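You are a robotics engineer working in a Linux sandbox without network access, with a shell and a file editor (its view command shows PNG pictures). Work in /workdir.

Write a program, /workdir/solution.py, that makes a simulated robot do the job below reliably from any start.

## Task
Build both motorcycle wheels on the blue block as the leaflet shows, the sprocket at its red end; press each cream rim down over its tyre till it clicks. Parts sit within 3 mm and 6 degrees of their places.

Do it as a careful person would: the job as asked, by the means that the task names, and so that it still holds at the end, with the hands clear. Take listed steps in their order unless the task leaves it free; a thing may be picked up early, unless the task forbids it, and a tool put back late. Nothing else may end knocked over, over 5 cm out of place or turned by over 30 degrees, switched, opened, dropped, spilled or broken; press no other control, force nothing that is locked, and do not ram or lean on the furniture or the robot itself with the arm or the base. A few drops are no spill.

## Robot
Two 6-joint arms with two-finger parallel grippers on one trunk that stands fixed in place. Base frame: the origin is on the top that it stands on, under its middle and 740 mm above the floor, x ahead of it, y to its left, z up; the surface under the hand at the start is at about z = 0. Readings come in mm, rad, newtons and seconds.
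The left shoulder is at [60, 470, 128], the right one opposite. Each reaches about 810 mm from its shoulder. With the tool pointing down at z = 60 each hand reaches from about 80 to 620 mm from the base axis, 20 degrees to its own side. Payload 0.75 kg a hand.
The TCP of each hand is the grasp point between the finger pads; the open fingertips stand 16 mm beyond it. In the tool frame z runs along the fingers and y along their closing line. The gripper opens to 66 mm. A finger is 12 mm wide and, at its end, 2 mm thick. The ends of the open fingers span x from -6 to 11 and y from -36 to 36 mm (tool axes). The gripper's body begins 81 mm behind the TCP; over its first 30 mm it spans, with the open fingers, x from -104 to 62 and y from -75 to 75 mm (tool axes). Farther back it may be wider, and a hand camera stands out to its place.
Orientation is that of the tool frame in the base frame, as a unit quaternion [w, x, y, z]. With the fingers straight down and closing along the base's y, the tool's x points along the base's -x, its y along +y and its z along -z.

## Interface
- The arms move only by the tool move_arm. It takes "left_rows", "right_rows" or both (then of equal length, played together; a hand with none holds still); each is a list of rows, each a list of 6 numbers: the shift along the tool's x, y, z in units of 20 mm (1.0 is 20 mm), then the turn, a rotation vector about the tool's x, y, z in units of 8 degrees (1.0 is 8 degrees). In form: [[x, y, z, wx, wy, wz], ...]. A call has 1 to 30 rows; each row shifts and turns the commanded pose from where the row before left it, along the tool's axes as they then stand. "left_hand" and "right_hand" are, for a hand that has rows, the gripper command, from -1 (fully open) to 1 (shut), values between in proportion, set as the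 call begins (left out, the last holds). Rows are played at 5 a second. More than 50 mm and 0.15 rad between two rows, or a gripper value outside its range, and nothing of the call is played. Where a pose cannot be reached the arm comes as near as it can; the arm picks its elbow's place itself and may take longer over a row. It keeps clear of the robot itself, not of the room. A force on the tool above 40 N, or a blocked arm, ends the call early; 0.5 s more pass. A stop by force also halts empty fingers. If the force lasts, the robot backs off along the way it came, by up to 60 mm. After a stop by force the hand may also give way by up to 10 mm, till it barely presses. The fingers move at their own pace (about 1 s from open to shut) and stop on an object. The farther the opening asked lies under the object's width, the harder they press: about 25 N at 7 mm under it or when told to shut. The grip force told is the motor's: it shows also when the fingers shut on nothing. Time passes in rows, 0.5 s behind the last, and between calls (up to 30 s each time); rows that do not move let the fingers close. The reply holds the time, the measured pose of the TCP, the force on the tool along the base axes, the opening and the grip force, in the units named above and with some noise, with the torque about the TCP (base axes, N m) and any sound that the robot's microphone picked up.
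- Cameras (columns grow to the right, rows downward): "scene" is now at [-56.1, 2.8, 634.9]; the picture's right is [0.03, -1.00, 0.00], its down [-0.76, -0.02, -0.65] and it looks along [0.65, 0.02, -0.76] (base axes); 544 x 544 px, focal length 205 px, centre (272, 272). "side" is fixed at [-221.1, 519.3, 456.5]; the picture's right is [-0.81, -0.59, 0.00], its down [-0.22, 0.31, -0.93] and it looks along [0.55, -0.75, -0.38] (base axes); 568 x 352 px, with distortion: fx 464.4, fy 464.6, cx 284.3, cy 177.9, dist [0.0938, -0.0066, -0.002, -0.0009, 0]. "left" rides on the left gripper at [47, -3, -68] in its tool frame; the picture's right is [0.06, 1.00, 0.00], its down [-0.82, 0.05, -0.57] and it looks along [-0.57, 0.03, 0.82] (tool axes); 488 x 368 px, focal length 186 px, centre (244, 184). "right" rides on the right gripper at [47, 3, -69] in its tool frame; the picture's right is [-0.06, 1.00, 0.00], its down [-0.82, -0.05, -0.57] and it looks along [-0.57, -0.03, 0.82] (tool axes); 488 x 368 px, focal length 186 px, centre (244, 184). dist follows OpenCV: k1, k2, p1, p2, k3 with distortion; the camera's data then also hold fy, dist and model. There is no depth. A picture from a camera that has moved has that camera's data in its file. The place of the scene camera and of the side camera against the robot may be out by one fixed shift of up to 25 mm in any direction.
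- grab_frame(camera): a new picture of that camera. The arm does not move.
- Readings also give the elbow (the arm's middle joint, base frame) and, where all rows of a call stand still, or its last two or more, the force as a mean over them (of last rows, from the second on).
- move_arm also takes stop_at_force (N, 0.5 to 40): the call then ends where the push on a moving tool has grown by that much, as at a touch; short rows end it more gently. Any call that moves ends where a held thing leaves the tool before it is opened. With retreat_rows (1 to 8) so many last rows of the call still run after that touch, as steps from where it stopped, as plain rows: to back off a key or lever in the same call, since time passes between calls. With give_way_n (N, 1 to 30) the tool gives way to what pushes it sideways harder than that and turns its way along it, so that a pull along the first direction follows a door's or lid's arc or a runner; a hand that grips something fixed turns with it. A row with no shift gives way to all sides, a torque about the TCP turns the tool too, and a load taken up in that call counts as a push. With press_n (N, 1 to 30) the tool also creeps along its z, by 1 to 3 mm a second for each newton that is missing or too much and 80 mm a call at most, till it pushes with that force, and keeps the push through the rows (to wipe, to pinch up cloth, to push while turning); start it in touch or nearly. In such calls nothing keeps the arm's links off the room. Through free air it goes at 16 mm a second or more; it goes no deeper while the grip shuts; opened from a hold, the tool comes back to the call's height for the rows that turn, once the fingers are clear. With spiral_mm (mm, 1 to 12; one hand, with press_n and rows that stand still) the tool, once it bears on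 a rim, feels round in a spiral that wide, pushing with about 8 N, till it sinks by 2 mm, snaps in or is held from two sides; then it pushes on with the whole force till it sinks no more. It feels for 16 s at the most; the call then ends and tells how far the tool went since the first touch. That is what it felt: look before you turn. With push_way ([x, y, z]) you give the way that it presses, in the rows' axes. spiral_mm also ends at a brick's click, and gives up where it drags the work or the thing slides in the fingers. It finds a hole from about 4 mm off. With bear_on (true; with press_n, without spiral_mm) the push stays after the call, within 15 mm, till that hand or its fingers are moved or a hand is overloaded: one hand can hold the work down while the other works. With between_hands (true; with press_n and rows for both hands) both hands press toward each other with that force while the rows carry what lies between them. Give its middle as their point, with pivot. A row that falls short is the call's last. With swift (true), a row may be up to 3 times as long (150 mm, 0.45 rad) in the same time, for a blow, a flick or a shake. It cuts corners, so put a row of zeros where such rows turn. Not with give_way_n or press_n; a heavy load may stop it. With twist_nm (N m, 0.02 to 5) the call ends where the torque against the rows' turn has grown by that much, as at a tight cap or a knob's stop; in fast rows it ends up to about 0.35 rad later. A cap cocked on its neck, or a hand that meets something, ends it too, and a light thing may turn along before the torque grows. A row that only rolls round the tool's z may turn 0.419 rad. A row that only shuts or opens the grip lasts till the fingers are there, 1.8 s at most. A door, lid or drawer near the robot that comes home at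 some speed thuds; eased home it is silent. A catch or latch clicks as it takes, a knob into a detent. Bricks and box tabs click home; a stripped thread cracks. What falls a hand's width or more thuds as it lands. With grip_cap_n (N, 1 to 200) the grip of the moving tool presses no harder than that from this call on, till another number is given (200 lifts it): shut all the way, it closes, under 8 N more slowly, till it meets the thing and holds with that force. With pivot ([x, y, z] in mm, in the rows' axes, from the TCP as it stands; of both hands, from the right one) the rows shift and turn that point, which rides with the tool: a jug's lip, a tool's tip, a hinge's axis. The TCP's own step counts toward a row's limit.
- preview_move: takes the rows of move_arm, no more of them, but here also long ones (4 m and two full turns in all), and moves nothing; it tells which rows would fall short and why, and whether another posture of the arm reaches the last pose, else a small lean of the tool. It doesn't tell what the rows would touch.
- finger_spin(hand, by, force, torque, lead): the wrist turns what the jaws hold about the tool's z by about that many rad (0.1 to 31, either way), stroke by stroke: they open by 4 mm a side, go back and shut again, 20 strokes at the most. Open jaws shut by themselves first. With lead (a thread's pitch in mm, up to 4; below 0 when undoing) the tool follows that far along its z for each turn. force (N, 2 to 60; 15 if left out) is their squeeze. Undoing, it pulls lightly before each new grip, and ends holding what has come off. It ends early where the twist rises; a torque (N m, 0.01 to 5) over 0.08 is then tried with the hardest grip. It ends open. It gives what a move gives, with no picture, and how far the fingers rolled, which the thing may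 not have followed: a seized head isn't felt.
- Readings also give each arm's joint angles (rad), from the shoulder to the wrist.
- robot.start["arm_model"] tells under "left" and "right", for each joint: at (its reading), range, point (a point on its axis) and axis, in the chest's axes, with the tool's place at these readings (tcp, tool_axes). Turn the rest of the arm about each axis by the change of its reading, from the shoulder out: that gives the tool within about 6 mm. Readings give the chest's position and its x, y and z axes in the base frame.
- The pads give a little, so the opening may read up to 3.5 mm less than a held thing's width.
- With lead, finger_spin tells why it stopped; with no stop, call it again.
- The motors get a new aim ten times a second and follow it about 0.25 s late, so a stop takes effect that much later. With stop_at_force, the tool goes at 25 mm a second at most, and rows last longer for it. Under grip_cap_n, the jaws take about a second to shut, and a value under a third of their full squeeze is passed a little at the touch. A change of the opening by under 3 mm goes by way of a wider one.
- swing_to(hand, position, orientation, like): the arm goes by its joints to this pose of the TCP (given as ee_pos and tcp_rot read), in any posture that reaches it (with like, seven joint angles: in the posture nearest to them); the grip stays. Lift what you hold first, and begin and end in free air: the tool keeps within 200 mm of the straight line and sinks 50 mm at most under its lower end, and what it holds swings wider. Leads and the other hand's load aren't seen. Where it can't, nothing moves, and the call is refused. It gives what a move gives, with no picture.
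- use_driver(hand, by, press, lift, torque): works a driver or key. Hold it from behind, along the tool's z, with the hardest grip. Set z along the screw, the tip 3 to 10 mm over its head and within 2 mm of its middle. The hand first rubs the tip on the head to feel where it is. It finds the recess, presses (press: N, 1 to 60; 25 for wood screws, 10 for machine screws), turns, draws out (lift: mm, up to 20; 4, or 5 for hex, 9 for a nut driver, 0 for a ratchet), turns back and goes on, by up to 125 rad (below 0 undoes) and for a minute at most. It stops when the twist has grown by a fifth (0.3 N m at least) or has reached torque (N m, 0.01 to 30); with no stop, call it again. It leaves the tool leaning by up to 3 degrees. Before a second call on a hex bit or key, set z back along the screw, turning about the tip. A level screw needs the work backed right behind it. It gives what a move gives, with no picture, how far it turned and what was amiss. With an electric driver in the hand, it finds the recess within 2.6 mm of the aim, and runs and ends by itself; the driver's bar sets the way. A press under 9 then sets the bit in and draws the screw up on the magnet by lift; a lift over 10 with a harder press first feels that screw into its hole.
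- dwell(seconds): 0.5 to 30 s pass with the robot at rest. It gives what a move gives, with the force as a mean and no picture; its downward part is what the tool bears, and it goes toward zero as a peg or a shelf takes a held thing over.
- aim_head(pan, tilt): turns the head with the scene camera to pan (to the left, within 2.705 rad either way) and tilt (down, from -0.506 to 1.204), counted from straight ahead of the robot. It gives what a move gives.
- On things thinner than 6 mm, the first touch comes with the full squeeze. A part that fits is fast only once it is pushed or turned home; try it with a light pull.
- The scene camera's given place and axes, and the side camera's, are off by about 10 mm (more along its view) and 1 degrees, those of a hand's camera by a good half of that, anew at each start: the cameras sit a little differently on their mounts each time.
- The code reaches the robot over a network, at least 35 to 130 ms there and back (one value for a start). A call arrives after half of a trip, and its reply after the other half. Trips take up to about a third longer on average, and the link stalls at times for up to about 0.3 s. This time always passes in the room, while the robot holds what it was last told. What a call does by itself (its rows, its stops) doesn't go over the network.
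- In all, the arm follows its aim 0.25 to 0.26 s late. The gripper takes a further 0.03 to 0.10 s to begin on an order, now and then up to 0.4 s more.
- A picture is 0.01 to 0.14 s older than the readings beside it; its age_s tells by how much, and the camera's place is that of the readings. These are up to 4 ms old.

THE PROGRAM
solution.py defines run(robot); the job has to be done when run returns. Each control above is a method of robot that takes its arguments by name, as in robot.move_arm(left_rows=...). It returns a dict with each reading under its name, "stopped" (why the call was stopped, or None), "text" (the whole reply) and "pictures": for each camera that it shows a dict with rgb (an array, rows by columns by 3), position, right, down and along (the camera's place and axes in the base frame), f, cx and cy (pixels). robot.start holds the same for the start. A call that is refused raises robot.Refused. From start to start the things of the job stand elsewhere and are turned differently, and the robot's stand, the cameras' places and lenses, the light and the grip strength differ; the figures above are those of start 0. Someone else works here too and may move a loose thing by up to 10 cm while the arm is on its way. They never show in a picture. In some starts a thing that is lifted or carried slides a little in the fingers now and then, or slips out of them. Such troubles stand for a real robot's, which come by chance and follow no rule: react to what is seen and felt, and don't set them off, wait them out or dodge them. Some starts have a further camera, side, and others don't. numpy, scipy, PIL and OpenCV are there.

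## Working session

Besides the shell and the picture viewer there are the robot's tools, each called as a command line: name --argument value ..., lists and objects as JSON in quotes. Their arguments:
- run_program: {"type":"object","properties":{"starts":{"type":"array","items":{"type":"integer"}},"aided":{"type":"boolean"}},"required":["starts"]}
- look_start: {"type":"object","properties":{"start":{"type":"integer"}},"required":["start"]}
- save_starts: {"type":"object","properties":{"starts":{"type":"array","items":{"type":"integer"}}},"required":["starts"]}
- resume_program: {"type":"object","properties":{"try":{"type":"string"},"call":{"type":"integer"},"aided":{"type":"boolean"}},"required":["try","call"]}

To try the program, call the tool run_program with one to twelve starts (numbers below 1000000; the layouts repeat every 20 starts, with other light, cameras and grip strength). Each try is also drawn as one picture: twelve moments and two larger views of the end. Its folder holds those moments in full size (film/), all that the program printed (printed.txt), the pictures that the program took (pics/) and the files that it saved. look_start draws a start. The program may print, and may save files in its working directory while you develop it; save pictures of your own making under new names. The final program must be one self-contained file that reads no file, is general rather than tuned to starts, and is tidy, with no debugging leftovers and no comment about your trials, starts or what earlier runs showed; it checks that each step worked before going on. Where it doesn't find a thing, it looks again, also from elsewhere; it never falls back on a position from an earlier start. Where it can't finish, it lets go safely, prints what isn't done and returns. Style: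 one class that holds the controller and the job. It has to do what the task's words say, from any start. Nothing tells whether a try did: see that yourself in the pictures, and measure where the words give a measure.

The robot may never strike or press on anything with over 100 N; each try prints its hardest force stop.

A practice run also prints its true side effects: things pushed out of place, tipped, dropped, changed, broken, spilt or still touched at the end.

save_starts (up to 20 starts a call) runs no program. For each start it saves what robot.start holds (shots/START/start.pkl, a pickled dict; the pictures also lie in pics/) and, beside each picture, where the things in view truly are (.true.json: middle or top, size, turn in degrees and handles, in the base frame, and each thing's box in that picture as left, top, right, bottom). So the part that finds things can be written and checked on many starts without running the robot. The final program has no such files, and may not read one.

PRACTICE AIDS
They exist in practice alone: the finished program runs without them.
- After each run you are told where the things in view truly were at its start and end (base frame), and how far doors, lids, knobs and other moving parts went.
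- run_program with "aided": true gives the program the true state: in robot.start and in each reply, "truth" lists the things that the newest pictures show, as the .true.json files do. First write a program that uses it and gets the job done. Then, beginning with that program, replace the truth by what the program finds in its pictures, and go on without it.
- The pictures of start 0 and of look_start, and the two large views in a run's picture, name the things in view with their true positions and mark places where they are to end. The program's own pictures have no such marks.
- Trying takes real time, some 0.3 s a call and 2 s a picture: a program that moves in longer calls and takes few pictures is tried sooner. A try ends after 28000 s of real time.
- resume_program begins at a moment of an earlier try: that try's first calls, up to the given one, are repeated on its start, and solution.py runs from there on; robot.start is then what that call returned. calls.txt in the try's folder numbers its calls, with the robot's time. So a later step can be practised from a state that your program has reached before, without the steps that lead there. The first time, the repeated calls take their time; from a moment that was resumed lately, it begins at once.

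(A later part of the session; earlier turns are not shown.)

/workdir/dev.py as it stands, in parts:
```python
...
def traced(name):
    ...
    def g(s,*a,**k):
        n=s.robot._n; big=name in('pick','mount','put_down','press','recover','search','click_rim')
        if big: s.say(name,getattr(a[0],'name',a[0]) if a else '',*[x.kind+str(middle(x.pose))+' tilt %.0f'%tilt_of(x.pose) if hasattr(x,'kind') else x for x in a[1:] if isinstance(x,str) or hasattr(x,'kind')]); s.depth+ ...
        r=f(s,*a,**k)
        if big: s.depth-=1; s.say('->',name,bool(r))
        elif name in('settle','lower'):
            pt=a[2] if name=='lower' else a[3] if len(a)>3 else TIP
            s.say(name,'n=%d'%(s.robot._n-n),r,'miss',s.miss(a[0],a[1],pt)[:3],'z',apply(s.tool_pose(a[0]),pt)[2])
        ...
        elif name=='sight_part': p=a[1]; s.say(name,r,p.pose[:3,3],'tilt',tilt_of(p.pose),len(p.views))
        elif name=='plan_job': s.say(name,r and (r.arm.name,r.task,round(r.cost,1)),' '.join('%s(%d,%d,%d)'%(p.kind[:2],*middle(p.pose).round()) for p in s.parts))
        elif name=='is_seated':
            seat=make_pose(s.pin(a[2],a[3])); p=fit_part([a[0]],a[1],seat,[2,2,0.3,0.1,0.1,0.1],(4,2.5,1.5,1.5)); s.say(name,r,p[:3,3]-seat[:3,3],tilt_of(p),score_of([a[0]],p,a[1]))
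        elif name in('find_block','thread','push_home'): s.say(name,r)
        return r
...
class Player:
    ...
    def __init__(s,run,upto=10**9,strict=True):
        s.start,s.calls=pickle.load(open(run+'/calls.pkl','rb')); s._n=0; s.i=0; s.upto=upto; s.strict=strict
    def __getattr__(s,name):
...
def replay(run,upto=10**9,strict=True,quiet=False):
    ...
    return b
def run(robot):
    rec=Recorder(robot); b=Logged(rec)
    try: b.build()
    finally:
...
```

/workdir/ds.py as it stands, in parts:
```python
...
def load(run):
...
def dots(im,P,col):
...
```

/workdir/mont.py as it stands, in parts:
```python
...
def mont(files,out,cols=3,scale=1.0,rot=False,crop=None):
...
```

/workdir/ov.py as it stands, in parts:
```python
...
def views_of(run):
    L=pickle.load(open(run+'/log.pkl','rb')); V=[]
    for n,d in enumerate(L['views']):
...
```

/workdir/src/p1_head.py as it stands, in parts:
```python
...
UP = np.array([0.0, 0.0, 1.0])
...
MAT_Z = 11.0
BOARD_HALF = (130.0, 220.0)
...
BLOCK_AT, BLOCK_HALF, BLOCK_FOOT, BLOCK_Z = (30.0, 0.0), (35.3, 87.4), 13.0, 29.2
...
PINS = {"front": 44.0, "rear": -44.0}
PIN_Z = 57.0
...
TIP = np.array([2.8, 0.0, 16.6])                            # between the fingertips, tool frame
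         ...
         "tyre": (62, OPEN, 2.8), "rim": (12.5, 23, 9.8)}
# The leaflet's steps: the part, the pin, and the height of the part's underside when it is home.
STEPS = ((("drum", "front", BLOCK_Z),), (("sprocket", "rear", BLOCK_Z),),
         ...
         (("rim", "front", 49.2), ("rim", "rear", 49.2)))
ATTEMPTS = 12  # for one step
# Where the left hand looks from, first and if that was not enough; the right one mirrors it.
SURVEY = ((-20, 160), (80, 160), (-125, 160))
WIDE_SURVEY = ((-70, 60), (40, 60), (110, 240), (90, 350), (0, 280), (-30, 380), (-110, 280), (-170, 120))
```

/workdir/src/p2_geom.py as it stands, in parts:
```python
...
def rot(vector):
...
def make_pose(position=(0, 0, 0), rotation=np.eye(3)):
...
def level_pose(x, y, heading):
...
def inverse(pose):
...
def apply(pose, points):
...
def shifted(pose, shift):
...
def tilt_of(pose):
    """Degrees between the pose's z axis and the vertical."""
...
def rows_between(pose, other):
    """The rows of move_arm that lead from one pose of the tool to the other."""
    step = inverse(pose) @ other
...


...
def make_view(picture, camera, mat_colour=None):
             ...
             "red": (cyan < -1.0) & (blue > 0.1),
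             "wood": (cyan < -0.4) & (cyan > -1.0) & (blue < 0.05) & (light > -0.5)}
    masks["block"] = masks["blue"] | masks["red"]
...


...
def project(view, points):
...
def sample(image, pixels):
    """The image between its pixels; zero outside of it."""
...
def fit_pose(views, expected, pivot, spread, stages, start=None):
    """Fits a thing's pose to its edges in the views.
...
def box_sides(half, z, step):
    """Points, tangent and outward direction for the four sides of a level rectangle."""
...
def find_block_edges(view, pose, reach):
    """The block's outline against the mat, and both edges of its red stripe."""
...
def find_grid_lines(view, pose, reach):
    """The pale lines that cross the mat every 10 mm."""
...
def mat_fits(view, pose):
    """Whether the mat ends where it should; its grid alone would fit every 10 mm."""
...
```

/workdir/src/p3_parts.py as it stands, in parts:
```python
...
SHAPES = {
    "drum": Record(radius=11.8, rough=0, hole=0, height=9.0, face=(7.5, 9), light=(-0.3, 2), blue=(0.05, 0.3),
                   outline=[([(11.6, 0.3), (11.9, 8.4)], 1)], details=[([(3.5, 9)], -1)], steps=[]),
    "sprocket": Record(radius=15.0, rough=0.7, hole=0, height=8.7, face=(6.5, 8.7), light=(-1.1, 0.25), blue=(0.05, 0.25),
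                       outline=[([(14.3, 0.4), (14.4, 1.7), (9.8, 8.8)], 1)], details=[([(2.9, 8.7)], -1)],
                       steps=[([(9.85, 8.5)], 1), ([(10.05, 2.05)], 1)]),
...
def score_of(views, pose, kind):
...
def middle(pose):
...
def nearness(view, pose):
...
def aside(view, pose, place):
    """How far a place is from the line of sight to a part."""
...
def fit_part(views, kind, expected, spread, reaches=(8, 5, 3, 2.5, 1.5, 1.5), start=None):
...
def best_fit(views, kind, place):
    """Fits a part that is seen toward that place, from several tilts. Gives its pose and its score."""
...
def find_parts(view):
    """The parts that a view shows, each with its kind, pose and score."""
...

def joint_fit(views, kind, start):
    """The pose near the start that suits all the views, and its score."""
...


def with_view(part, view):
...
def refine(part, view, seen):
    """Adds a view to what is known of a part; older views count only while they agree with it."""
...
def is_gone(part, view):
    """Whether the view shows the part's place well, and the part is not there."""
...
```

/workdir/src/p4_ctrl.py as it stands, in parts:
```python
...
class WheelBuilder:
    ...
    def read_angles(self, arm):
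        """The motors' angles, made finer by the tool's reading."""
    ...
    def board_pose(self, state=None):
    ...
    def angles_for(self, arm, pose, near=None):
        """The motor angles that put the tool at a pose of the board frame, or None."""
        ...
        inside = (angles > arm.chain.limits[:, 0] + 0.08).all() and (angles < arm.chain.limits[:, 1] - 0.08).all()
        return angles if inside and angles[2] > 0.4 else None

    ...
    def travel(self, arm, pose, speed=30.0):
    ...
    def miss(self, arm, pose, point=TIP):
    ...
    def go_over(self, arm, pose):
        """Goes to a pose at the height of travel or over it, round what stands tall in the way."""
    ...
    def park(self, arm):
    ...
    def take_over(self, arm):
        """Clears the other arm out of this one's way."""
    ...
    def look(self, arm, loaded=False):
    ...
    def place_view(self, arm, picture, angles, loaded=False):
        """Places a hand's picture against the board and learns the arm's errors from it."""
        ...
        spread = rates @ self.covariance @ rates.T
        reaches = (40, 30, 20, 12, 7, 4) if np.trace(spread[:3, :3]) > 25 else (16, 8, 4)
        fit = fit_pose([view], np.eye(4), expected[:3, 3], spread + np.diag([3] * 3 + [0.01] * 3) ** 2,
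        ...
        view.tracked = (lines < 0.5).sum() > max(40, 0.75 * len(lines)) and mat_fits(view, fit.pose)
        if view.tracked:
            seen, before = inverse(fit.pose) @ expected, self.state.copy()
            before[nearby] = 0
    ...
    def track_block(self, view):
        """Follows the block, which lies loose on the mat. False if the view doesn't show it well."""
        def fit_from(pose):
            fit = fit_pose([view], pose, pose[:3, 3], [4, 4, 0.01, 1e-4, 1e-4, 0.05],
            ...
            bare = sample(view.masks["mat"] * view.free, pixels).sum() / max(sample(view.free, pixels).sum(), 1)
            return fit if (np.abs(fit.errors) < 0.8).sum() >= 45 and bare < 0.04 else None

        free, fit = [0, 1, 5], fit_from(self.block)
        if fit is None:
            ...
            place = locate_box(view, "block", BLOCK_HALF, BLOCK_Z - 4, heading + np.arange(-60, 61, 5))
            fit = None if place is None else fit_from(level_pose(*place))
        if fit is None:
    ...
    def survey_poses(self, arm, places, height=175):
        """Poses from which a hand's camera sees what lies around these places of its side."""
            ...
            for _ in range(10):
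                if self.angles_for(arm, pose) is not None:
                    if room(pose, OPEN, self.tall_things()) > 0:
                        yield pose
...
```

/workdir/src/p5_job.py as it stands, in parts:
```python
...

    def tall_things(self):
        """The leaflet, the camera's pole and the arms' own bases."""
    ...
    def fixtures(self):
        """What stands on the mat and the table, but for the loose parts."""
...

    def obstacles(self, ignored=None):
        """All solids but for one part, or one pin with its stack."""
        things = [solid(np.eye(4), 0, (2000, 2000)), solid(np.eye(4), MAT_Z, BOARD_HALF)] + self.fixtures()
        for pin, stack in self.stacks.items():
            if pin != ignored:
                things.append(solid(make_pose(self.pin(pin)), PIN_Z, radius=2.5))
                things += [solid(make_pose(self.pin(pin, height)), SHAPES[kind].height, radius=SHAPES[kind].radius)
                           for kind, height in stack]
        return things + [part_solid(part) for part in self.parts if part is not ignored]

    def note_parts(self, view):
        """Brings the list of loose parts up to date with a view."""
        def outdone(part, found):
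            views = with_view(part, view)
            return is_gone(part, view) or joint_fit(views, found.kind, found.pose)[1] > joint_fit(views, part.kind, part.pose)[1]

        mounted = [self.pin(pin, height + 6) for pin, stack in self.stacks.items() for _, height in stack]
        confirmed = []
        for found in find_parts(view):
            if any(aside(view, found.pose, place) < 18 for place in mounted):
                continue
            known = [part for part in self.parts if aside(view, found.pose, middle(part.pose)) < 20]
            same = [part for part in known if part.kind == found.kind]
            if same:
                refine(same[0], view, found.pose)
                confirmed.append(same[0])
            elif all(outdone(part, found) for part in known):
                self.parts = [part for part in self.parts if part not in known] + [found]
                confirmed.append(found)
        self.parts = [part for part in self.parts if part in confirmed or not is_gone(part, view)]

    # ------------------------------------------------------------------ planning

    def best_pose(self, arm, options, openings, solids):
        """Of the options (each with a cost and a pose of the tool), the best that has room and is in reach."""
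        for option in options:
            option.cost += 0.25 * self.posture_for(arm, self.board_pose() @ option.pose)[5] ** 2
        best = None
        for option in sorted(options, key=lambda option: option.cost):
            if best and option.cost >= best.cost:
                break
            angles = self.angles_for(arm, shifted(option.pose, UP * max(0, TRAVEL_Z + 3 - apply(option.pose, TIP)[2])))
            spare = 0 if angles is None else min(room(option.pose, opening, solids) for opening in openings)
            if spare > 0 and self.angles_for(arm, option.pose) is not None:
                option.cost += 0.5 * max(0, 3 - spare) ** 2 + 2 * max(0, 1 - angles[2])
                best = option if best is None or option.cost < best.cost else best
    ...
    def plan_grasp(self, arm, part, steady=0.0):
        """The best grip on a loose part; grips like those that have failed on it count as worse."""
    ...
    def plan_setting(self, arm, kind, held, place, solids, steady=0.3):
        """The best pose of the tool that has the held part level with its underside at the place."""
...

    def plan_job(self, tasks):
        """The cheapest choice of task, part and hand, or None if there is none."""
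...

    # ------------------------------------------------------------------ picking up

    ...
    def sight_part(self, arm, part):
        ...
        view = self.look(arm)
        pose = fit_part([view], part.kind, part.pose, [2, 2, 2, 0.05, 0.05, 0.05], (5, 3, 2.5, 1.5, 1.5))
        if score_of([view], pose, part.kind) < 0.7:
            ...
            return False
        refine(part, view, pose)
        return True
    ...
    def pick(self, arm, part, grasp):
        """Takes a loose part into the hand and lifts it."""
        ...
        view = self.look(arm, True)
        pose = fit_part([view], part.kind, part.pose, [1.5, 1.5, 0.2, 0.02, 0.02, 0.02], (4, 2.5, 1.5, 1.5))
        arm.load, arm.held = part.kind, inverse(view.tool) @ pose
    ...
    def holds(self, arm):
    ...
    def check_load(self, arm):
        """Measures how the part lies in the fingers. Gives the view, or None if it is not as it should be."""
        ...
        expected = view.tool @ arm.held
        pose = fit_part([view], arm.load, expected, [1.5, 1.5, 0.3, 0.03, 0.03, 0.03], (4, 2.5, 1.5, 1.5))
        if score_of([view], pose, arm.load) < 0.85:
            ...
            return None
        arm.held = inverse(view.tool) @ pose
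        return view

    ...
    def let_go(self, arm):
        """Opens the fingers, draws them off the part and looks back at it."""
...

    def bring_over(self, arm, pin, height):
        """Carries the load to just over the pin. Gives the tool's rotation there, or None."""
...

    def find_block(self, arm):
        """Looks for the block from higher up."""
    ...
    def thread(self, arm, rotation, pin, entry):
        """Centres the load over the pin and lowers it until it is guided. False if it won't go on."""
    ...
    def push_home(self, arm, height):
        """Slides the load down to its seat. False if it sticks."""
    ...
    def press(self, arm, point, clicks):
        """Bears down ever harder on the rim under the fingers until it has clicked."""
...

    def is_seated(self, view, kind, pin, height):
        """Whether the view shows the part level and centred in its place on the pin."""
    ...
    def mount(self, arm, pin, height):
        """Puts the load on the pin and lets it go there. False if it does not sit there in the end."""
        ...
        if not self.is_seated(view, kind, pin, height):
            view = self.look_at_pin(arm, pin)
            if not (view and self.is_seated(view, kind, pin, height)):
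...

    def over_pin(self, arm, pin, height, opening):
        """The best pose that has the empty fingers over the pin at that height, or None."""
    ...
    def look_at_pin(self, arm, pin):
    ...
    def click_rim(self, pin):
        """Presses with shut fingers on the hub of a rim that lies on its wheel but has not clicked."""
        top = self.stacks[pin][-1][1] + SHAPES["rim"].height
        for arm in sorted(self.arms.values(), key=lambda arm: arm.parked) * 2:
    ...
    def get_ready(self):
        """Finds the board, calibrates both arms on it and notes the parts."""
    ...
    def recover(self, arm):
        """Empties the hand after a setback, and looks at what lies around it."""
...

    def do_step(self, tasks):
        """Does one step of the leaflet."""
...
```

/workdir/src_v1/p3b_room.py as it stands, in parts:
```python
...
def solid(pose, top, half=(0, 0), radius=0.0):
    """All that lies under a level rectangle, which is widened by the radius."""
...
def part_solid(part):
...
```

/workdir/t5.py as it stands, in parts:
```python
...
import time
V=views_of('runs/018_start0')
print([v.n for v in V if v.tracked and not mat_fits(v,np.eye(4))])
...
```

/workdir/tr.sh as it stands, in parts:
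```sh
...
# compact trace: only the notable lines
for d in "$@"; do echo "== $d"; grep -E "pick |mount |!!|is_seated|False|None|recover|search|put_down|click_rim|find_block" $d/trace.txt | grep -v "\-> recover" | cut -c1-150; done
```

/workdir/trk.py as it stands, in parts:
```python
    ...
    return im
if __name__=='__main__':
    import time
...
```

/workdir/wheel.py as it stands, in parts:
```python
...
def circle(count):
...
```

```bash
cd /workdir; cat > t8.py <<'E'
from ov import *
import glob
ims=[]
for run in sorted(glob.glob('runs/019_start*'))+['runs/018_start0']:
    V=views_of(run)
    inn=np.array([v.d['innov'] for v in V[6:]])
    print(run,'untracked',[v.n for v in V if not v.tracked],'big',[(v.n,v.d['tag'],v.d['innov'][:3].round(1).tolist()) for v in V[6:] if np.linalg.norm(v.d['innov'][:3])>2.2],'rms',np.sqrt((inn**2).mean(0))*[1,1,1,1000,1000,1000])
    for v in V:
        if (not v.tracked and v.d['tag']!='search' or (v.n>6 and np.linalg.norm(v.d['innov'][:3])>5)) and len(ims)<9:
            im=np.ascontiguousarray(v.rgb[...,::-1]).astype(np.uint8)
            for pts,_,_ in box_sides(BOARD_HALF,MAT_Z,3): dots(im,project(v,pts),(0,0,255))
            dots(im,find_grid_lines(v,np.eye(4),1.5)[:,5:7],(0,255,255))
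            cv2.putText(im,f'{run[-1]} {v.n} {v.tracked}',(3,14),0,0.5,(0,255,255),1); ims.append(im)
mont(ims,'v/a.png',cols=3)
E
python3 t8.py
```

```text
runs/019_start1 untracked [28, 29] big [(30, 'pick', [-0.3, 8.4, 0.7]), (31, 'check_load', [-8.1, -7.2, -1.0]), (40, 'approach', [-2.1, -1.0, -0.7])] rms [1.08 1.41 0.41 3.15 2.18 1.46]
runs/019_start2 untracked [] big [(31, 'check_load', [-3.0, -1.1, 0.1]), (45, 'check_load', [-2.3, 1.5, 0.1])] rms [0.59 0.53 0.44 2.48 1.96 1.73]
runs/019_start3 untracked [] big [(41, 'approach', [0.7, -1.8, -1.1])] rms [0.47 0.5  0.44 2.35 1.64 2.  ]
runs/019_start4 untracked [] big [] rms [0.45 0.4  0.29 1.43 1.09 1.44]
runs/018_start0 untracked [62, 63] big [(60, 'pick', [-2.2, -0.6, -0.8])] rms [0.38 0.32 0.24 0.87 1.17 1.18]
```

View /workdir/v/a.png

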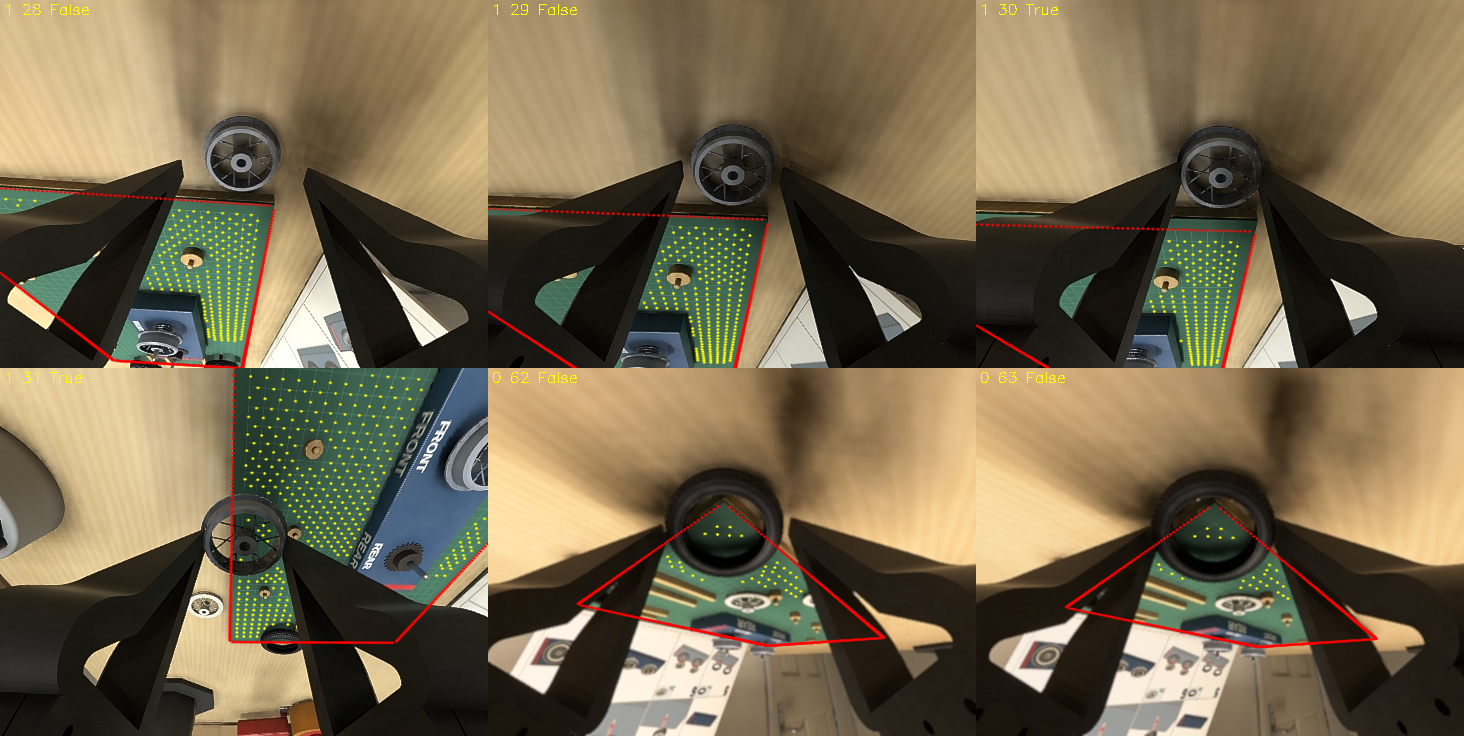

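```bash
cd /workdir; cat > ed.py <<'E'
def sub(f,a,b,all=False):
    f='/workdir/'+(f if '.' in f else {'1':'src/p1_head.py','2':'src/p2_geom.py','3':'src/p3_parts.py','3b':'src/p3b_room.py','4':'src/p4_ctrl.py','5':'src/p5_job.py'}[f])
    s=open(f).read(); assert a in s,(f,a); assert all or s.count(a)==1,(f,a,s.count(a)); open(f,'w').write(s.replace(a,b))
def between(f,a,b,new):
    f='/workdir/'+(f if '.' in f else {'1':'src/p1_head.py','2':'src/p2_geom.py','3':'src/p3_parts.py','3b':'src/p3b_room.py','4':'src/p4_ctrl.py','5':'src/p5_job.py'}[f])
    s=open(f).read(); i=s.index(a); j=s.index(b,i+1) if b else len(s); open(f,'w').write(s[:i]+new+s[j:])
E
python3 - <<'E'
from ed import *
between('1',"# The leaflet's steps","ATTEMPTS",'''# The parts in the leaflet's order, each with the height of its underside when it is home.
SEATS = {"drum": BLOCK_Z, "sprocket": BLOCK_Z, "core": 38.2, "tyre": 40.2, "rim": 49.2}
WHEELS = {"front": ("drum", "core", "tyre", "rim"), "rear": ("sprocket", "core", "tyre", "rim")}
''')
sub('2','(blue < 0.05) & (light > -0.5)}','(blue < 0.05) & (light > -1.1)}')
sub('3','def joint_fit(','''def near_fit(view, kind, expected, spread):
    """The pose and score of a part that is about where it is expected."""
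    poses = [fit_part([view], kind, expected, spread, reaches) for reaches in ((2.5, 2, 1.5, 1.5), (5, 3, 2.5, 1.5, 1.5))]
    return max(((pose, score_of([view], pose, kind)) for pose in poses), key=lambda fit: fit[1])


def joint_fit(''')
sub('4','return angles if inside and angles[2] > 0.4 else None','return angles if inside and angles[2] > 0.25 else None')
sub('4','''                if self.angles_for(arm, pose) is not None:
                    if room''','''                angles = self.angles_for(arm, pose)
                if angles is not None and angles[2] > 0.5:
                    if room''')
between('4','        reaches = (40, 30','        if view.tracked:\n            seen','''        searches = [(40, 30, 20, 12, 7, 4)] if np.trace(spread[:3, :3]) > (100 if loaded else 25) else [(), (16, 8, 4)]
        for reaches in searches:
            fit = fit_pose([view], np.eye(4), expected[:3, 3], spread + np.diag([3] * 3 + [0.01] * 3) ** 2,
                           [(find_outlines, reach) for reach in reaches] + [(find_all, reach) for reach in (3.5, 2.5, 1.5, 1.5)])
            lines = np.abs(fit.errors[fit.noise < 1])
            view.tracked = (lines < 0.5).sum() > max(40, 0.75 * len(lines)) and mat_fits(view, fit.pose)
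            if view.tracked or not reaches and (lines < 0.5).sum() > 0.75 * len(lines) and mat_fits(view, fit.pose):
                break
''')
sub('4','def fit_from(pose):','def fit_from(pose, needed):')
sub('4','.sum() >= 45 and bare','.sum() >= needed and bare')
sub('4','fit_from(self.block)','fit_from(self.block, 28)')
sub('4','fit_from(level_pose(*place))','fit_from(level_pose(*place), 60)')

between('5','    def obstacles(','    # ------------------------------------------------------------------ planning','''    def obstacles(self, ignored=None):
        """All solids but for one part, or one pin with its stack."""
        things = [solid(np.eye(4), 0, (2000, 2000)), solid(np.eye(4), MAT_Z, BOARD_HALF)] + self.fixtures()
        for pin, stack in self.stacks.items():
            if pin != ignored:
                things.append(solid(make_pose(self.pin(pin)), PIN_Z, radius=2.5))
                things += [solid(self.seat(pin, kind), SHAPES[kind].height, radius=SHAPES[kind].radius) for kind in stack]
        return things + [part_solid(part) for part in self.parts if part is not ignored]

    def pins_for(self, kind):
        """The pins that still lack a part of this kind."""
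        return [pin for pin, stack in self.stacks.items() if kind in WHEELS[pin] and kind not in stack]

    def is_seated(self, view, kind, pin):
        """Whether the view shows the part level and centred in its place on the pin."""
        seat = self.seat(pin, kind)
        pose, score = near_fit(view, kind, seat, [2, 2, 0.3, 0.1, 0.1, 0.1])
        return np.linalg.norm(pose[:3, 3] - seat[:3, 3]) < 2 and tilt_of(pose) * SHAPES[kind].radius < 130 and score > 0.55

    def is_loose(self, view, found):
        """Whether something that was found is a part that is still wanted, and no piece of a stack."""
        for pin, stack in self.stacks.items():
            if any(aside(view, found.pose, middle(self.seat(pin, kind))) < 18 for kind in stack):
                lowest = SEATS[found.kind] + 6 if found.kind in stack else max(SEATS[stack[-1]], SEATS[found.kind] - 2)
                if found.pose[2, 3] < lowest or nearness(view, found.pose) > 230:
                    return False
        return bool(self.pins_for(found.kind))

    def note_parts(self, view):
        """Brings the list of loose parts up to date with a view."""
        def outdone(part, found):
            views = with_view(part, view)
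            return is_gone(part, view) or joint_fit(views, found.kind, found.pose)[1] > joint_fit(views, part.kind, part.pose)[1]

        confirmed = []
        for found in find_parts(view):
            if not self.is_loose(view, found):
                continue
            known = [part for part in self.parts if aside(view, found.pose, middle(part.pose)) < 20]
            same = [part for part in known if part.kind == found.kind]
            if same:
                refine(same[0], view, found.pose)
                confirmed.append(same[0])
            elif all(outdone(part, found) for part in known):
                self.parts = [part for part in self.parts if part not in known] + [found]
                confirmed.append(found)
        self.parts = [part for part in self.parts if part in confirmed or self.pins_for(part.kind) and not is_gone(part, view)]

''')
sub('5','''    def tall_things(self):''','''    def seat(self, pin, kind):
        return make_pose(self.pin(pin, SEATS[kind]))

    def tall_things(self):''')
sub('5','spare = 0 if angles is None else','spare = 0 if angles is None or angles[2] < 0.4 else')
sub('5','+ 2 * max(0, 1 - angles[2])','+ np.interp(angles[2], (0.4, 0.6, 1), (8, 1, 0))')
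between('5','    def plan_job(','    # ------------------------------------------------------------------ picking up','''    def plan_mounting(self, arm, kind, held, pin, steady):
        """The tool's pose with the part on the pin, or None. A pin that is far is left to the nearer hand."""
        place = apply(self.board_pose(), self.pin(pin))
        distances = {hand: np.linalg.norm((place - other.chain.points[0])[:2]) for hand, other in self.arms.items()}
        if distances[arm.name] > max(540, min(distances.values()) + 3):
            return None
        return self.plan_setting(arm, kind, held, self.pin(pin, SEATS[kind]), self.obstacles(pin), steady)

    def plan_job(self, kind):
        """The cheapest choice of part, hand and pin, or None if there is none."""
        best = None
        for part in self.parts:
            for arm in self.arms.values():
                grasp = self.plan_grasp(arm, part) if part.kind == kind else None
                for pin in self.pins_for(kind) if grasp else ():
                    setting = self.plan_mounting(arm, kind, inverse(grasp.pose) @ part.pose, pin, 0)
                    cost = grasp.cost + (setting.cost if setting else 10) + 5 * (1 - part.score) + 0.5 * arm.parked
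                    if best is None or cost < best.cost:
                        best = Record(cost=cost, arm=arm, part=part, pin=pin, grasp=grasp)
        return best

    def search(self, kind):
        """Looks about, ever more widely, until it has a plan for a part of this kind."""
        doubtful = [middle(part.pose) for part in self.parts if part.kind == kind]
        doubtful += [self.pin(pin) for pin, stack in self.stacks.items() if stack]
        for places in (None, SURVEY, WIDE_SURVEY):
            for arm in sorted(self.arms.values(), key=lambda arm: arm.parked):
                nearby = [(x, y * arm.side) for x, y, _ in doubtful if y * arm.side > 0]
                for pose in self.survey_poses(arm, places or nearby, 175 if places else 110):
                    self.take_over(arm)
                    if self.go_over(arm, pose):
                        self.note_parts(self.look(arm))
                        plan = self.plan_job(kind)
                        if plan:
                            return plan
        return None

''')
between('5','        pose = fit_part([view], part.kind, part.pose, [2, 2, 2','        refine(part, view, pose)','''        pose, score = near_fit(view, part.kind, part.pose, [2, 2, 2, 0.05, 0.05, 0.05])
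        if score < 0.7:
            pose, score = max((pose, score), best_fit([view], part.kind, middle(part.pose)), key=lambda fit: fit[1])
        if score < 0.5 or aside(view, pose, middle(part.pose)) > 8:
            return False
''')
sub('5','pose = fit_part([view], part.kind, part.pose, [1.5, 1.5, 0.2, 0.02, 0.02, 0.02], (4, 2.5, 1.5, 1.5))','pose = near_fit(view, part.kind, part.pose, [1.5, 1.5, 0.2, 0.02, 0.02, 0.02])[0]')
between('5','        pose = fit_part([view], arm.load, expected, [1.5','        arm.held = inverse(view.tool) @ pose\n        return view','''        pose, score = near_fit(view, arm.load, expected, [1.5, 1.5, 0.3, 0.03, 0.03, 0.03])
        for turn in (0, -0.25, 0.25) if score < 0.85 else ():
            start = view.tool @ make_pose(TIP, rot([0, turn, 0])) @ make_pose(-TIP) @ arm.held
            slid = fit_part([view], arm.load, expected, [3, 3, 3, 0.15, 0.15, 0.15], start=start)
            if score_of([view], slid, arm.load) > score + 0.08:
                pose, score = slid, score_of([view], slid, arm.load)
        if score < 0.45:
            return None
''')
between('5','    def bring_over(','    def find_block(','''    def bring_over(self, arm, pin):
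        """Carries the load to just over the pin. Gives the tool's rotation there, or None."""
        block_seen = False
        for attempt in range(4):
            plan = self.plan_mounting(arm, arm.load, arm.held, pin, 3 if attempt else 0.3)
            if plan is None:
                return None
            pose = shifted(plan.pose, UP * (PIN_Z + 8 - SEATS[arm.load]))
            if block_seen and np.abs(self.miss(arm, pose)[[0, 1, 3, 4]] / [8, 8, 0.15, 0.15]).max() < 1:
                return plan.pose[:3, :3] if self.travel(arm, pose, 10) else None
            view = self.check_load(arm) if self.go_over(arm, pose) else None
            block_seen = view and (block_seen or view.shows_block or self.find_block(arm))
            if not block_seen:
                return None
        return None

''')
between('5','    def is_seated(self, view, kind, pin, height)','    def over_pin(','''    def mount(self, arm, pin):
        """Puts the load on the pin and lets it go there. False if it does not sit there in the end."""
        kind, clicks = arm.load, self.clicks
        entry = SEATS["core"] + SHAPES["core"].height if kind == "tyre" else PIN_Z
        rotation = self.bring_over(arm, pin)
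        home = rotation is not None and self.thread(arm, rotation, pin, entry) and self.push_home(arm, SEATS[kind])
        if home and kind == "rim":
            self.press(arm, arm.held[:3, 3], clicks)
        if self.holds(arm) and not home and self.clicks == clicks:
            return False
        if not self.is_seated(self.let_go(arm), kind, pin):
            view = self.look_at_pin(arm, pin)
            if not (view and self.is_seated(view, kind, pin)):
                return False
        self.stacks[pin].append(kind)
        if kind == "rim" and self.clicks > clicks:
            self.clicked.add(pin)
        return True

''')
sub('5','top = self.stacks[pin][-1][1] + SHAPES["rim"].height','top = SEATS["rim"] + SHAPES["rim"].height')
between('5','    def do_step(','def run(','''    def do_step(self, kind):
        """Does one step of the leaflet."""
        for _ in range(ATTEMPTS):
            plan = self.plan_job(kind) or self.search(kind)
            if plan is None:
                return False
            if not self.pick(plan.arm, plan.part, plan.grasp):
                plan.part.failures.append(plan.grasp.pose)
                self.recover(plan.arm)
            elif not self.mount(plan.arm, plan.pin):
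                self.recover(plan.arm)
            elif kind == "rim" and plan.pin not in self.clicked:
                self.click_rim(plan.pin)
            if not self.pins_for(kind):
                return True
        return False

    def build(self):
        """Does the job, clears the hands away and tells what is left undone."""
        if any(self.get_ready() for _ in range(3)):
            for kind in SEATS:
                if not self.do_step(kind):
                    break
        else:
            print("The board was not found.")
        for arm in self.arms.values():
            self.park(arm)
        undone = [f"the {kind} is not on the {pin} pin" for kind in SEATS for pin in self.pins_for(kind)]
        undone += [f"the {pin} rim has not clicked" for pin in PINS if pin not in self.clicked]
        print("Not done: " + "; ".join(undone) + "." if undone else "Both wheels are built and have clicked.")


''')
sub('dev.py',"(r.arm.name,r.task,round(r.cost,1))","(r.arm.name,r.part.kind,r.pin,float(round(r.cost,1)))")
sub('dev.py',"seat=make_pose(s.pin(a[2],a[3])); p=fit_part([a[0]],a[1],seat,[2,2,0.3,0.1,0.1,0.1],(4,2.5,1.5,1.5));","seat=s.seat(a[2],a[1]); p=near_fit(a[0],a[1],seat,[2,2,0.3,0.1,0.1,0.1])[0];")
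E
python3 build.py; cat > t9.py <<'E'
# re-run tracking (place_view) over the recorded calls with the current code
from ov import *
import dev,sys
def retrack(run):
    st,calls=pickle.load(open(run+'/calls.pkl','rb')); L=pickle.load(open(run+'/log.pkl','rb'))
    b=dev.replay(run,upto=22,quiet=True); out=[]
    for d in L['views'][6:]:
        arm=b.arms[d['hand']]
        b.reading=[c[2] for c in calls[:d['call']] if c[0]=='move_arm'][-1]; b.read_angles(arm)
        v=b.place_view(arm,d['pic'],arm.angles,d['tag']=='pick'); v.d=d; out.append(v)
    return b,out
if __name__=='__main__':
  for run in sys.argv[1:]:
    b,V=retrack(run); inn=np.array([v.innov for v in V])
    print(run,'untracked',[v.n for v in V if not v.tracked],'big',[(v.n,v.d['tag'],v.innov[:3].round(1).tolist()) for v in V if np.linalg.norm(v.innov[:3])>2.2],'rms',np.sqrt((inn**2).mean(0))*[1,1,1,1000,1000,1000],'noblock',[v.n for v in V if v.d['tag']=='check_load' and not v.shows_block])
    print([(v.n,[(k[0],p[0]) for k in SEATS for p in PINS if b.is_seated(v,k,p)]) for v in V if v.d['tag'] in('let_go','look_at_pin')])
E
python3 t9.py runs/019_start{1,2,3,4}
```

```text
runs/019_start1 untracked [] big [(40, 'approach', [-1.9, -1.0, -0.7])] rms [0.47 0.47 0.38 2.05 1.3  1.2 ] noblock [51]
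[(12, [('d', 'f')]), (19, [('d', 'f'), ('s', 'f'), ('s', 'r')]), (26, [('d', 'f'), ('s', 'f'), ('s', 'r'), ('c', 'f')]), (32, [('s', 'r'), ('c', 'f')]), (39, [('d', 'f'), ('d', 'r'), ('s', 'f'), ('s', 'r'), ('c', 'f'), ('c', 'r')]), (46, [('s', 'r'), ('c', 'r'), ('t', 'r'), ('r', 'r')]), (52, []), (59, [('d', 'f'), ('s', 'f'), ('c', 'f'), ('t', 'f'), ('t', 'r'), ('r', 'f')]), (66, [('d', 'f'), ('d', 'r'), ('s', 'f'), ('c', 'f'), ('c', 'r'), ('t', 'f'), ('t', 'r'), ('r', 'f')]), (73, [('d', 'f'), ('d', 'r'), ('s', 'r'), ('c', 'f'), ('c', 'r'), ('t', 'f'), ('t', 'r'), ('r', 'f'), ('r', 'r')])]
runs/019_start2 untracked [] big [(31, 'check_load', [-3.0, -1.1, 0.1]), (45, 'check_load', [-2.3, 1.5, 0.1])] rms [0.59 0.53 0.44 2.48 1.96 1.74] noblock [46]
[(12, []), (19, []), (26, []), (33, [('s', 'r')]), (40, [('d', 'f'), ('s', 'f')]), (47, [('d', 'f'), ('r', 'f')]), (61, [('d', 'r'), ('s', 'r')]), (68, [('d', 'f'), ('s', 'f'), ('s', 'r'), ('c', 'f'), ('r', 'f')]), (75, [('d', 'r'), ('s', 'f'), ('c', 'r')]), (76, [('d', 'r')])]
runs/019_start3 untracked [] big [(41, 'approach', [0.7, -1.8, -1.1])] rms [0.47 0.5  0.44 2.35 1.64 1.99] noblock []
[(12, [('d', 'f')]), (19, [('d', 'f'), ('d', 'r'), ('s', 'r')]), (26, [('d', 'f'), ('s', 'f'), ('s', 'r'), ('c', 'f')]), (33, [('d', 'f'), ('d', 'r'), ('s', 'f'), ('s', 'r'), ('c', 'f'), ('c', 'r')]), (40, [('d', 'f'), ('d', 'r'), ('s', 'r'), ('c', 'f'), ('c', 'r'), ('t', 'r'), ('r', 'r')]), (46, [('d', 'f'), ('d', 'r'), ('s', 'f'), ('c', 'f'), ('c', 'r'), ('t', 'r'), ('r', 'r')])]
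runs/019_start4 untracked [] big [] rms [0.45 0.39 0.29 1.44 1.09 1.44] noblock [31]
[(12, [('d', 'f'), ('s', 'f')]), (19, [('d', 'f'), ('s', 'r')]), (26, [('d', 'f'), ('d', 'r'), ('s', 'f'), ('s', 'r'), ('c', 'f')]), (35, [('d', 'f'), ('s', 'f'), ('s', 'r'), ('c', 'f'), ('c', 'r')]), (42, [('d', 'r'), ('s', 'r'), ('c', 'f'), ('c', 'r'), ('t', 'r'), ('r', 'r')]), (49, [('d', 'f'), ('s', 'f'), ('s', 'r'), ('c', 'f'), ('c', 'r'), ('t', 'f'), ('t', 'r'), ('r', 'f')]), (63, [('d', 'f'), ('c', 'f'), ('t', 'f')]), (77, [('d', 'f'), ('s', 'f'), ('c', 'f'), ('t', 'f'), ('r', 'f')]), (91, [('d', 'f'), ('s', 'f'), ('c', 'f'), ('t', 'f')]), (98, [('d', 'f'), ('d', 'r'), ('s', 'r'), ('c', 'f'), ('c', 'r'), ('t', 'f'), ('t', 'r'), ('r', 'f'), ('r', 'r')]), (105, [('d', 'f'), ('d', 'r'), ('s', 'f'), ('s', 'r'), ('t', 'f'), ('t', 'r'), ('r', 'f'), ('r', 'r')]), (106, [('d', 'f'), ('d', 'r'), ('s', 'f'), ('c', 'f'), ('c', 'r'), ('t', 'f'), ('t', 'r'), ('r', 'f'), ('r', 'r')])]
```

```bash
cd /workdir; cat > t10.py <<'E'
from t9 import *
import re
for run in sys.argv[1:]:
    V=views_of(run); st={'front':[],'rear':[]}
    tr=open(run+'/trace.txt').read().split('\n')
    ev=[]
    for l in tr:
        m=re.search(r'pick \w+ ([a-z]+)\[',l)
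        if m: kind=m.group(1)
        m=re.search(r' mount \w+ (\w+)',l)
        if m: pin=m.group(1)
        m=re.search(r'v(\d+) +is_seated',l)
        if m: ev.append((int(m.group(1))-1,kind,pin))
    for i,kind,pin in ev:
        v=V[i]; row=[]
        w=WHEELS[pin]; nxt=w[w.index(kind)+1] if kind!='rim' else None
        for k in (kind,nxt):
            if k is None: continue
            seat=make_pose(apply(v.d['block'],[0,PINS[pin],SEATS[k]])); pose,sc=near_fit(v,k,seat,[2,2,.3,.1,.1,.1]); sh=SHAPES[k]
            px=project(v,apply(pose,circle(24)*sh.face[0]+UP*sh.face[1])); px=px[sample(v.free,px)>.9]
            li,bl=np.median(sample(v.light,px)),np.median(sample(v.blue,px))
            row.append('%-8s d%.1f t%.1f sc%.2f li%5.2f bl%5.2f part%.2f'%(k,np.linalg.norm(pose[:3,3]-seat[:3,3]),tilt_of(pose),sc,li,bl-.06*li,sample(v.masks['part'],px).mean()))
        print(run[-1],'%3d'%i,'   | next: '.join(row))
b,V=retrack('runs/019_start2'); print(b.block,b.lines[:8])
E
python3 t10.py runs/019_start{1,2,3,4}
```

```text
1  12 drum     d0.3 t0.4 sc0.95 li 0.01 bl 0.17 part1.00   | next: core     d0.4 t1.9 sc0.21 li-0.34 bl 0.41 part0.02
1  19 sprocket d0.4 t1.1 sc0.83 li-0.92 bl 0.16 part1.00   | next: core     d0.3 t2.0 sc0.16 li-0.35 bl 0.43 part0.16
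1  26 core     d0.2 t0.5 sc0.97 li 0.09 bl 0.23 part1.00   | next: tyre     d0.2 t4.1 sc0.43 li-0.32 bl 0.37 part0.28
1  39 core     d0.3 t0.6 sc0.99 li 0.07 bl 0.22 part1.00   | next: tyre     d1.1 t5.1 sc0.41 li-0.30 bl 0.40 part0.30
1  46 tyre     d0.7 t1.5 sc0.80 li-1.05 bl 0.24 part1.00   | next: rim      d0.6 t4.4 sc0.62 li-1.35 bl 0.32 part1.00
1  59 tyre     d0.8 t1.5 sc0.87 li-1.11 bl 0.25 part1.00   | next: rim      d0.9 t5.1 sc0.67 li-1.41 bl 0.32 part0.96
1  66 rim      d0.2 t0.2 sc0.98 li 0.41 bl 0.08 part1.00
1  73 rim      d0.5 t0.4 sc0.98 li 0.36 bl 0.07 part1.00
2  12 drum     d0.2 t2.2 sc0.91 li 0.52 bl 0.14 part1.00   | next: core     d2.3 t3.6 sc0.27 li-0.30 bl 0.37 part0.47
2  19 sprocket d0.2 t0.6 sc0.84 li-0.87 bl 0.17 part1.00   | next: core     d1.7 t9.4 sc0.25 li-0.35 bl 0.40 part0.37
2  26 core     d0.2 t0.5 sc0.92 li 0.15 bl 0.23 part1.00   | next: tyre     d0.4 t1.8 sc0.36 li-0.26 bl 0.38 part0.25
2  33 core     d0.6 t1.8 sc0.80 li-0.22 bl 0.21 part1.00   | next: tyre     d0.7 t3.8 sc0.45 li-0.27 bl 0.31 part0.68
2  40 tyre     d0.7 t1.3 sc0.85 li-1.06 bl 0.24 part1.00   | next: rim      d0.4 t5.8 sc0.57 li-1.39 bl 0.30 part0.96
2  47 tyre     d0.6 t1.4 sc0.76 li-1.03 bl 0.24 part1.00   | next: rim      d0.7 t3.4 sc0.73 li-1.03 bl 0.28 part1.00
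2  68 rim      d0.3 t0.6 sc0.99 li 0.35 bl 0.07 part1.00
2  75 rim      d0.6 t0.4 sc0.98 li 0.43 bl 0.09 part1.00
2  76 rim      d0.5 t0.4 sc0.97 li 0.39 bl 0.09 part1.00
3  12 drum     d0.2 t1.8 sc0.89 li 0.45 bl 0.18 part1.00   | next: core     d0.9 t1.5 sc0.18 li-0.27 bl 0.41 part0.03
3  19 sprocket d0.5 t0.5 sc0.80 li-1.04 bl 0.14 part1.00   | next: core     d1.5 t7.9 sc0.23 li-0.40 bl 0.42 part0.27
3  26 core     d0.2 t0.2 sc0.95 li 0.26 bl 0.21 part1.00   | next: tyre     d2.1 t9.0 sc0.43 li-0.22 bl 0.36 part0.45
3  33 core     d0.4 t0.7 sc0.97 li 0.15 bl 0.21 part1.00   | next: tyre     d1.1 t4.2 sc0.43 li-0.33 bl 0.40 part0.35
3  40 tyre     d0.2 t0.3 sc0.87 li-1.08 bl 0.24 part1.00   | next: rim      d0.8 t2.1 sc0.70 li-1.37 bl 0.32 part0.93
4  12 drum     d0.7 t1.7 sc0.93 li 0.18 bl 0.16 part1.00   | next: core     d1.3 t5.8 sc0.24 li-0.33 bl 0.42 part0.09
4  19 sprocket d0.1 t1.9 sc0.90 li-0.96 bl 0.16 part1.00   | next: core     d0.8 t5.3 sc0.22 li-0.34 bl 0.43 part0.24
4  26 core     d0.4 t0.2 sc0.96 li 0.15 bl 0.23 part1.00   | next: tyre     d0.6 t2.6 sc0.43 li-0.30 bl 0.38 part0.27
4  35 core     d0.7 t0.5 sc0.96 li-0.17 bl 0.19 part0.97   | next: tyre     d3.4 t1.4 sc0.32 li-0.04 bl 0.17 part0.29
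4  42 tyre     d0.4 t0.4 sc0.83 li-1.07 bl 0.24 part1.00   | next: rim      d0.6 t3.7 sc0.62 li-1.46 bl 0.32 part1.00
4  49 tyre     d0.4 t0.5 sc0.83 li-1.18 bl 0.23 part1.00   | next: rim      d0.1 t4.2 sc0.61 li-1.68 bl 0.34 part1.00
4  98 rim      d0.1 t0.4 sc0.99 li 0.42 bl 0.07 part1.00
4 105 rim      d0.5 t0.2 sc0.99 li 0.46 bl 0.08 part1.00
4 106 rim      d0.5 t0.2 sc0.98 li 0.44 bl 0.08 part1.00
[[ 1.   -0.    0.   30.1 ]
 [ 0.    1.    0.   -4.48]
 [ 0.    0.    1.    0.  ]
 [ 0.    0.    0.    1.  ]] ['  29.2 c14   v1   view get_ready tracked True [5.1  8.32 3.03]', '  51.6 c22   v4   view get_ready tracked True [2.59 2.01 2.26]', "  51.6 c22   v6   plan_job ('right', 'drum', 'front', 2.2) ri(-4,247,6) co(17,136,17) co(120,234,11) sp(-72,-30,24) dr(-72,38,24) ty(-28,-208,20) ty(97,-181,19) ri(-187,-125,6)", '  51.6 c22   v6   pick right drum[-72.16  38.32  23.62] tilt 4', ' 281.7 c22   v32    view <module> tracked True [-2.99 -1.07  0.06]']
```

```bash
cd /workdir; cat > t11.py <<'E'
from t9 import *
V=views_of('runs/019_start2'); ims=[]
for v in V[:22]:
    out=[]
    for y0 in (0,-4.5):
        pose=level_pose(30,y0,0)
        fit=fit_pose([v],pose,pose[:3,3],[4,4,.01,1e-4,1e-4,.05],[(find_block_edges,r) for r in (12,6,3,1.5,1.5)])
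        out.append((fit.pose[:2,3]-[30,0],int((np.abs(fit.errors)<.8).sum()),np.sqrt(np.diag(np.linalg.inv(fit.information[np.ix_([0,1,5],[0,1,5])]+1e-3*np.eye(3))))[:2]))
        if abs(fit.pose[1,3])>1.5 and y0==0 and len(ims)<6:
            im=np.ascontiguousarray(v.rgb[...,::-1]).astype(np.uint8); dots(im,find_block_edges(v,fit.pose,1.5)[:,5:7],(0,255,255)); cv2.putText(im,f'{v.n}',(3,14),0,0.5,(0,255,255),1); ims.append(im)
    print(v.n,v.d['tag'],*out[0],'|',*out[1],v.d['block'][:2,3])
mont(ims,'v/a.png',cols=3)
E
python3 t11.py
```

```text
0 get_ready [0.04 0.3 ] 55 [0.59 0.2 ] | [0.04 0.28] 55 [0.58 0.2 ] [30.01  0.06]
1 get_ready [0.59 0.32] 106 [0.1  0.33] | [0.59 0.28] 106 [0.1  0.33] [30.18  0.09]
2 get_ready [-0.02 -4.28] 39 [1.09 0.45] | [ 0.02 -4.36] 39 [1.07 0.45] [30.19  0.18]
3 get_ready [-0.49 -0.11] 65 [1.03 0.2 ] | [-0.48 -0.12] 65 [1.03 0.2 ] [30.18  0.13]
4 get_ready [ 0.25 -0.09] 156 [0.1  0.17] | [ 0.24 -0.09] 156 [0.1  0.17] [30.2  0.1]
5 get_ready [-0.32 -0.1 ] 83 [0.76 0.24] | [-0.31 -0.13] 83 [0.76 0.24] [30.17  0.08]
6 approach [-0.2  0.1] 51 [0.15 0.21] | [-0.2   0.09] 51 [0.15 0.21] [30.14  0.08]
7 sight_part [-0.34  0.01] 21 [0.36 0.21] | [-0.37  0.01] 20 [0.37 0.21] [30.14  0.08]
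8 sight_part [0.08 0.1 ] 31 [0.14 0.23] | [0.08 0.07] 31 [0.14 0.23] [30.14  0.08]
9 pick [-0.02  0.09] 29 [0.14 0.25] | [-0.02  0.07] 29 [0.14 0.25] [30.14  0.08]
10 check_load [ 0.2 -0. ] 51 [ 0.12 31.62] | [ 0.24 -4.5 ] 53 [ 0.12 31.62] [30.15  0.08]
11 check_load [0.37 0.  ] 52 [0.11 0.42] | [ 0.36 -0.06] 52 [0.11 0.42] [30.17  0.08]
12 let_go [0.3  0.05] 65 [0.12 0.24] | [0.33 0.03] 66 [0.12 0.24] [30.23  0.07]
13 approach [0.11 0.09] 101 [0.19 0.07] | [0.11 0.09] 102 [0.19 0.07] [30.19  0.08]
14 sight_part [0.11 0.01] 49 [0.22 0.1 ] | [0.11 0.  ] 49 [0.22 0.1 ] [30.18  0.06]
15 sight_part [-0.51  0.22] 28 [0.45 0.17] | [-0.18 -4.5 ] 14 [ 0.47 31.62] [30.18  0.06]
16 pick [-0.14  0.09] 30 [0.35 0.18] | [-0.09 -4.5 ] 22 [ 0.37 31.62] [30.18  0.06]
17 check_load [0.21 0.05] 77 [0.17 0.12] | [0.21 0.05] 77 [0.17 0.12] [30.19  0.05]
18 check_load [0.3  0.03] 71 [0.16 0.1 ] | [0.3  0.03] 71 [0.16 0.1 ] [30.2   0.05]
19 let_go [0.27 0.04] 127 [0.1  0.12] | [0.27 0.04] 127 [0.1  0.12] [30.23  0.05]
20 approach [0.36 0.76] 65 [0.17 0.75] | [0.36 0.59] 65 [0.17 0.75] [30.26  0.07]
21 sight_part [0.2  1.28] 61 [0.17 0.93] | [0.2  0.97] 60 [0.17 1.01] [30.25  0.1 ]
```

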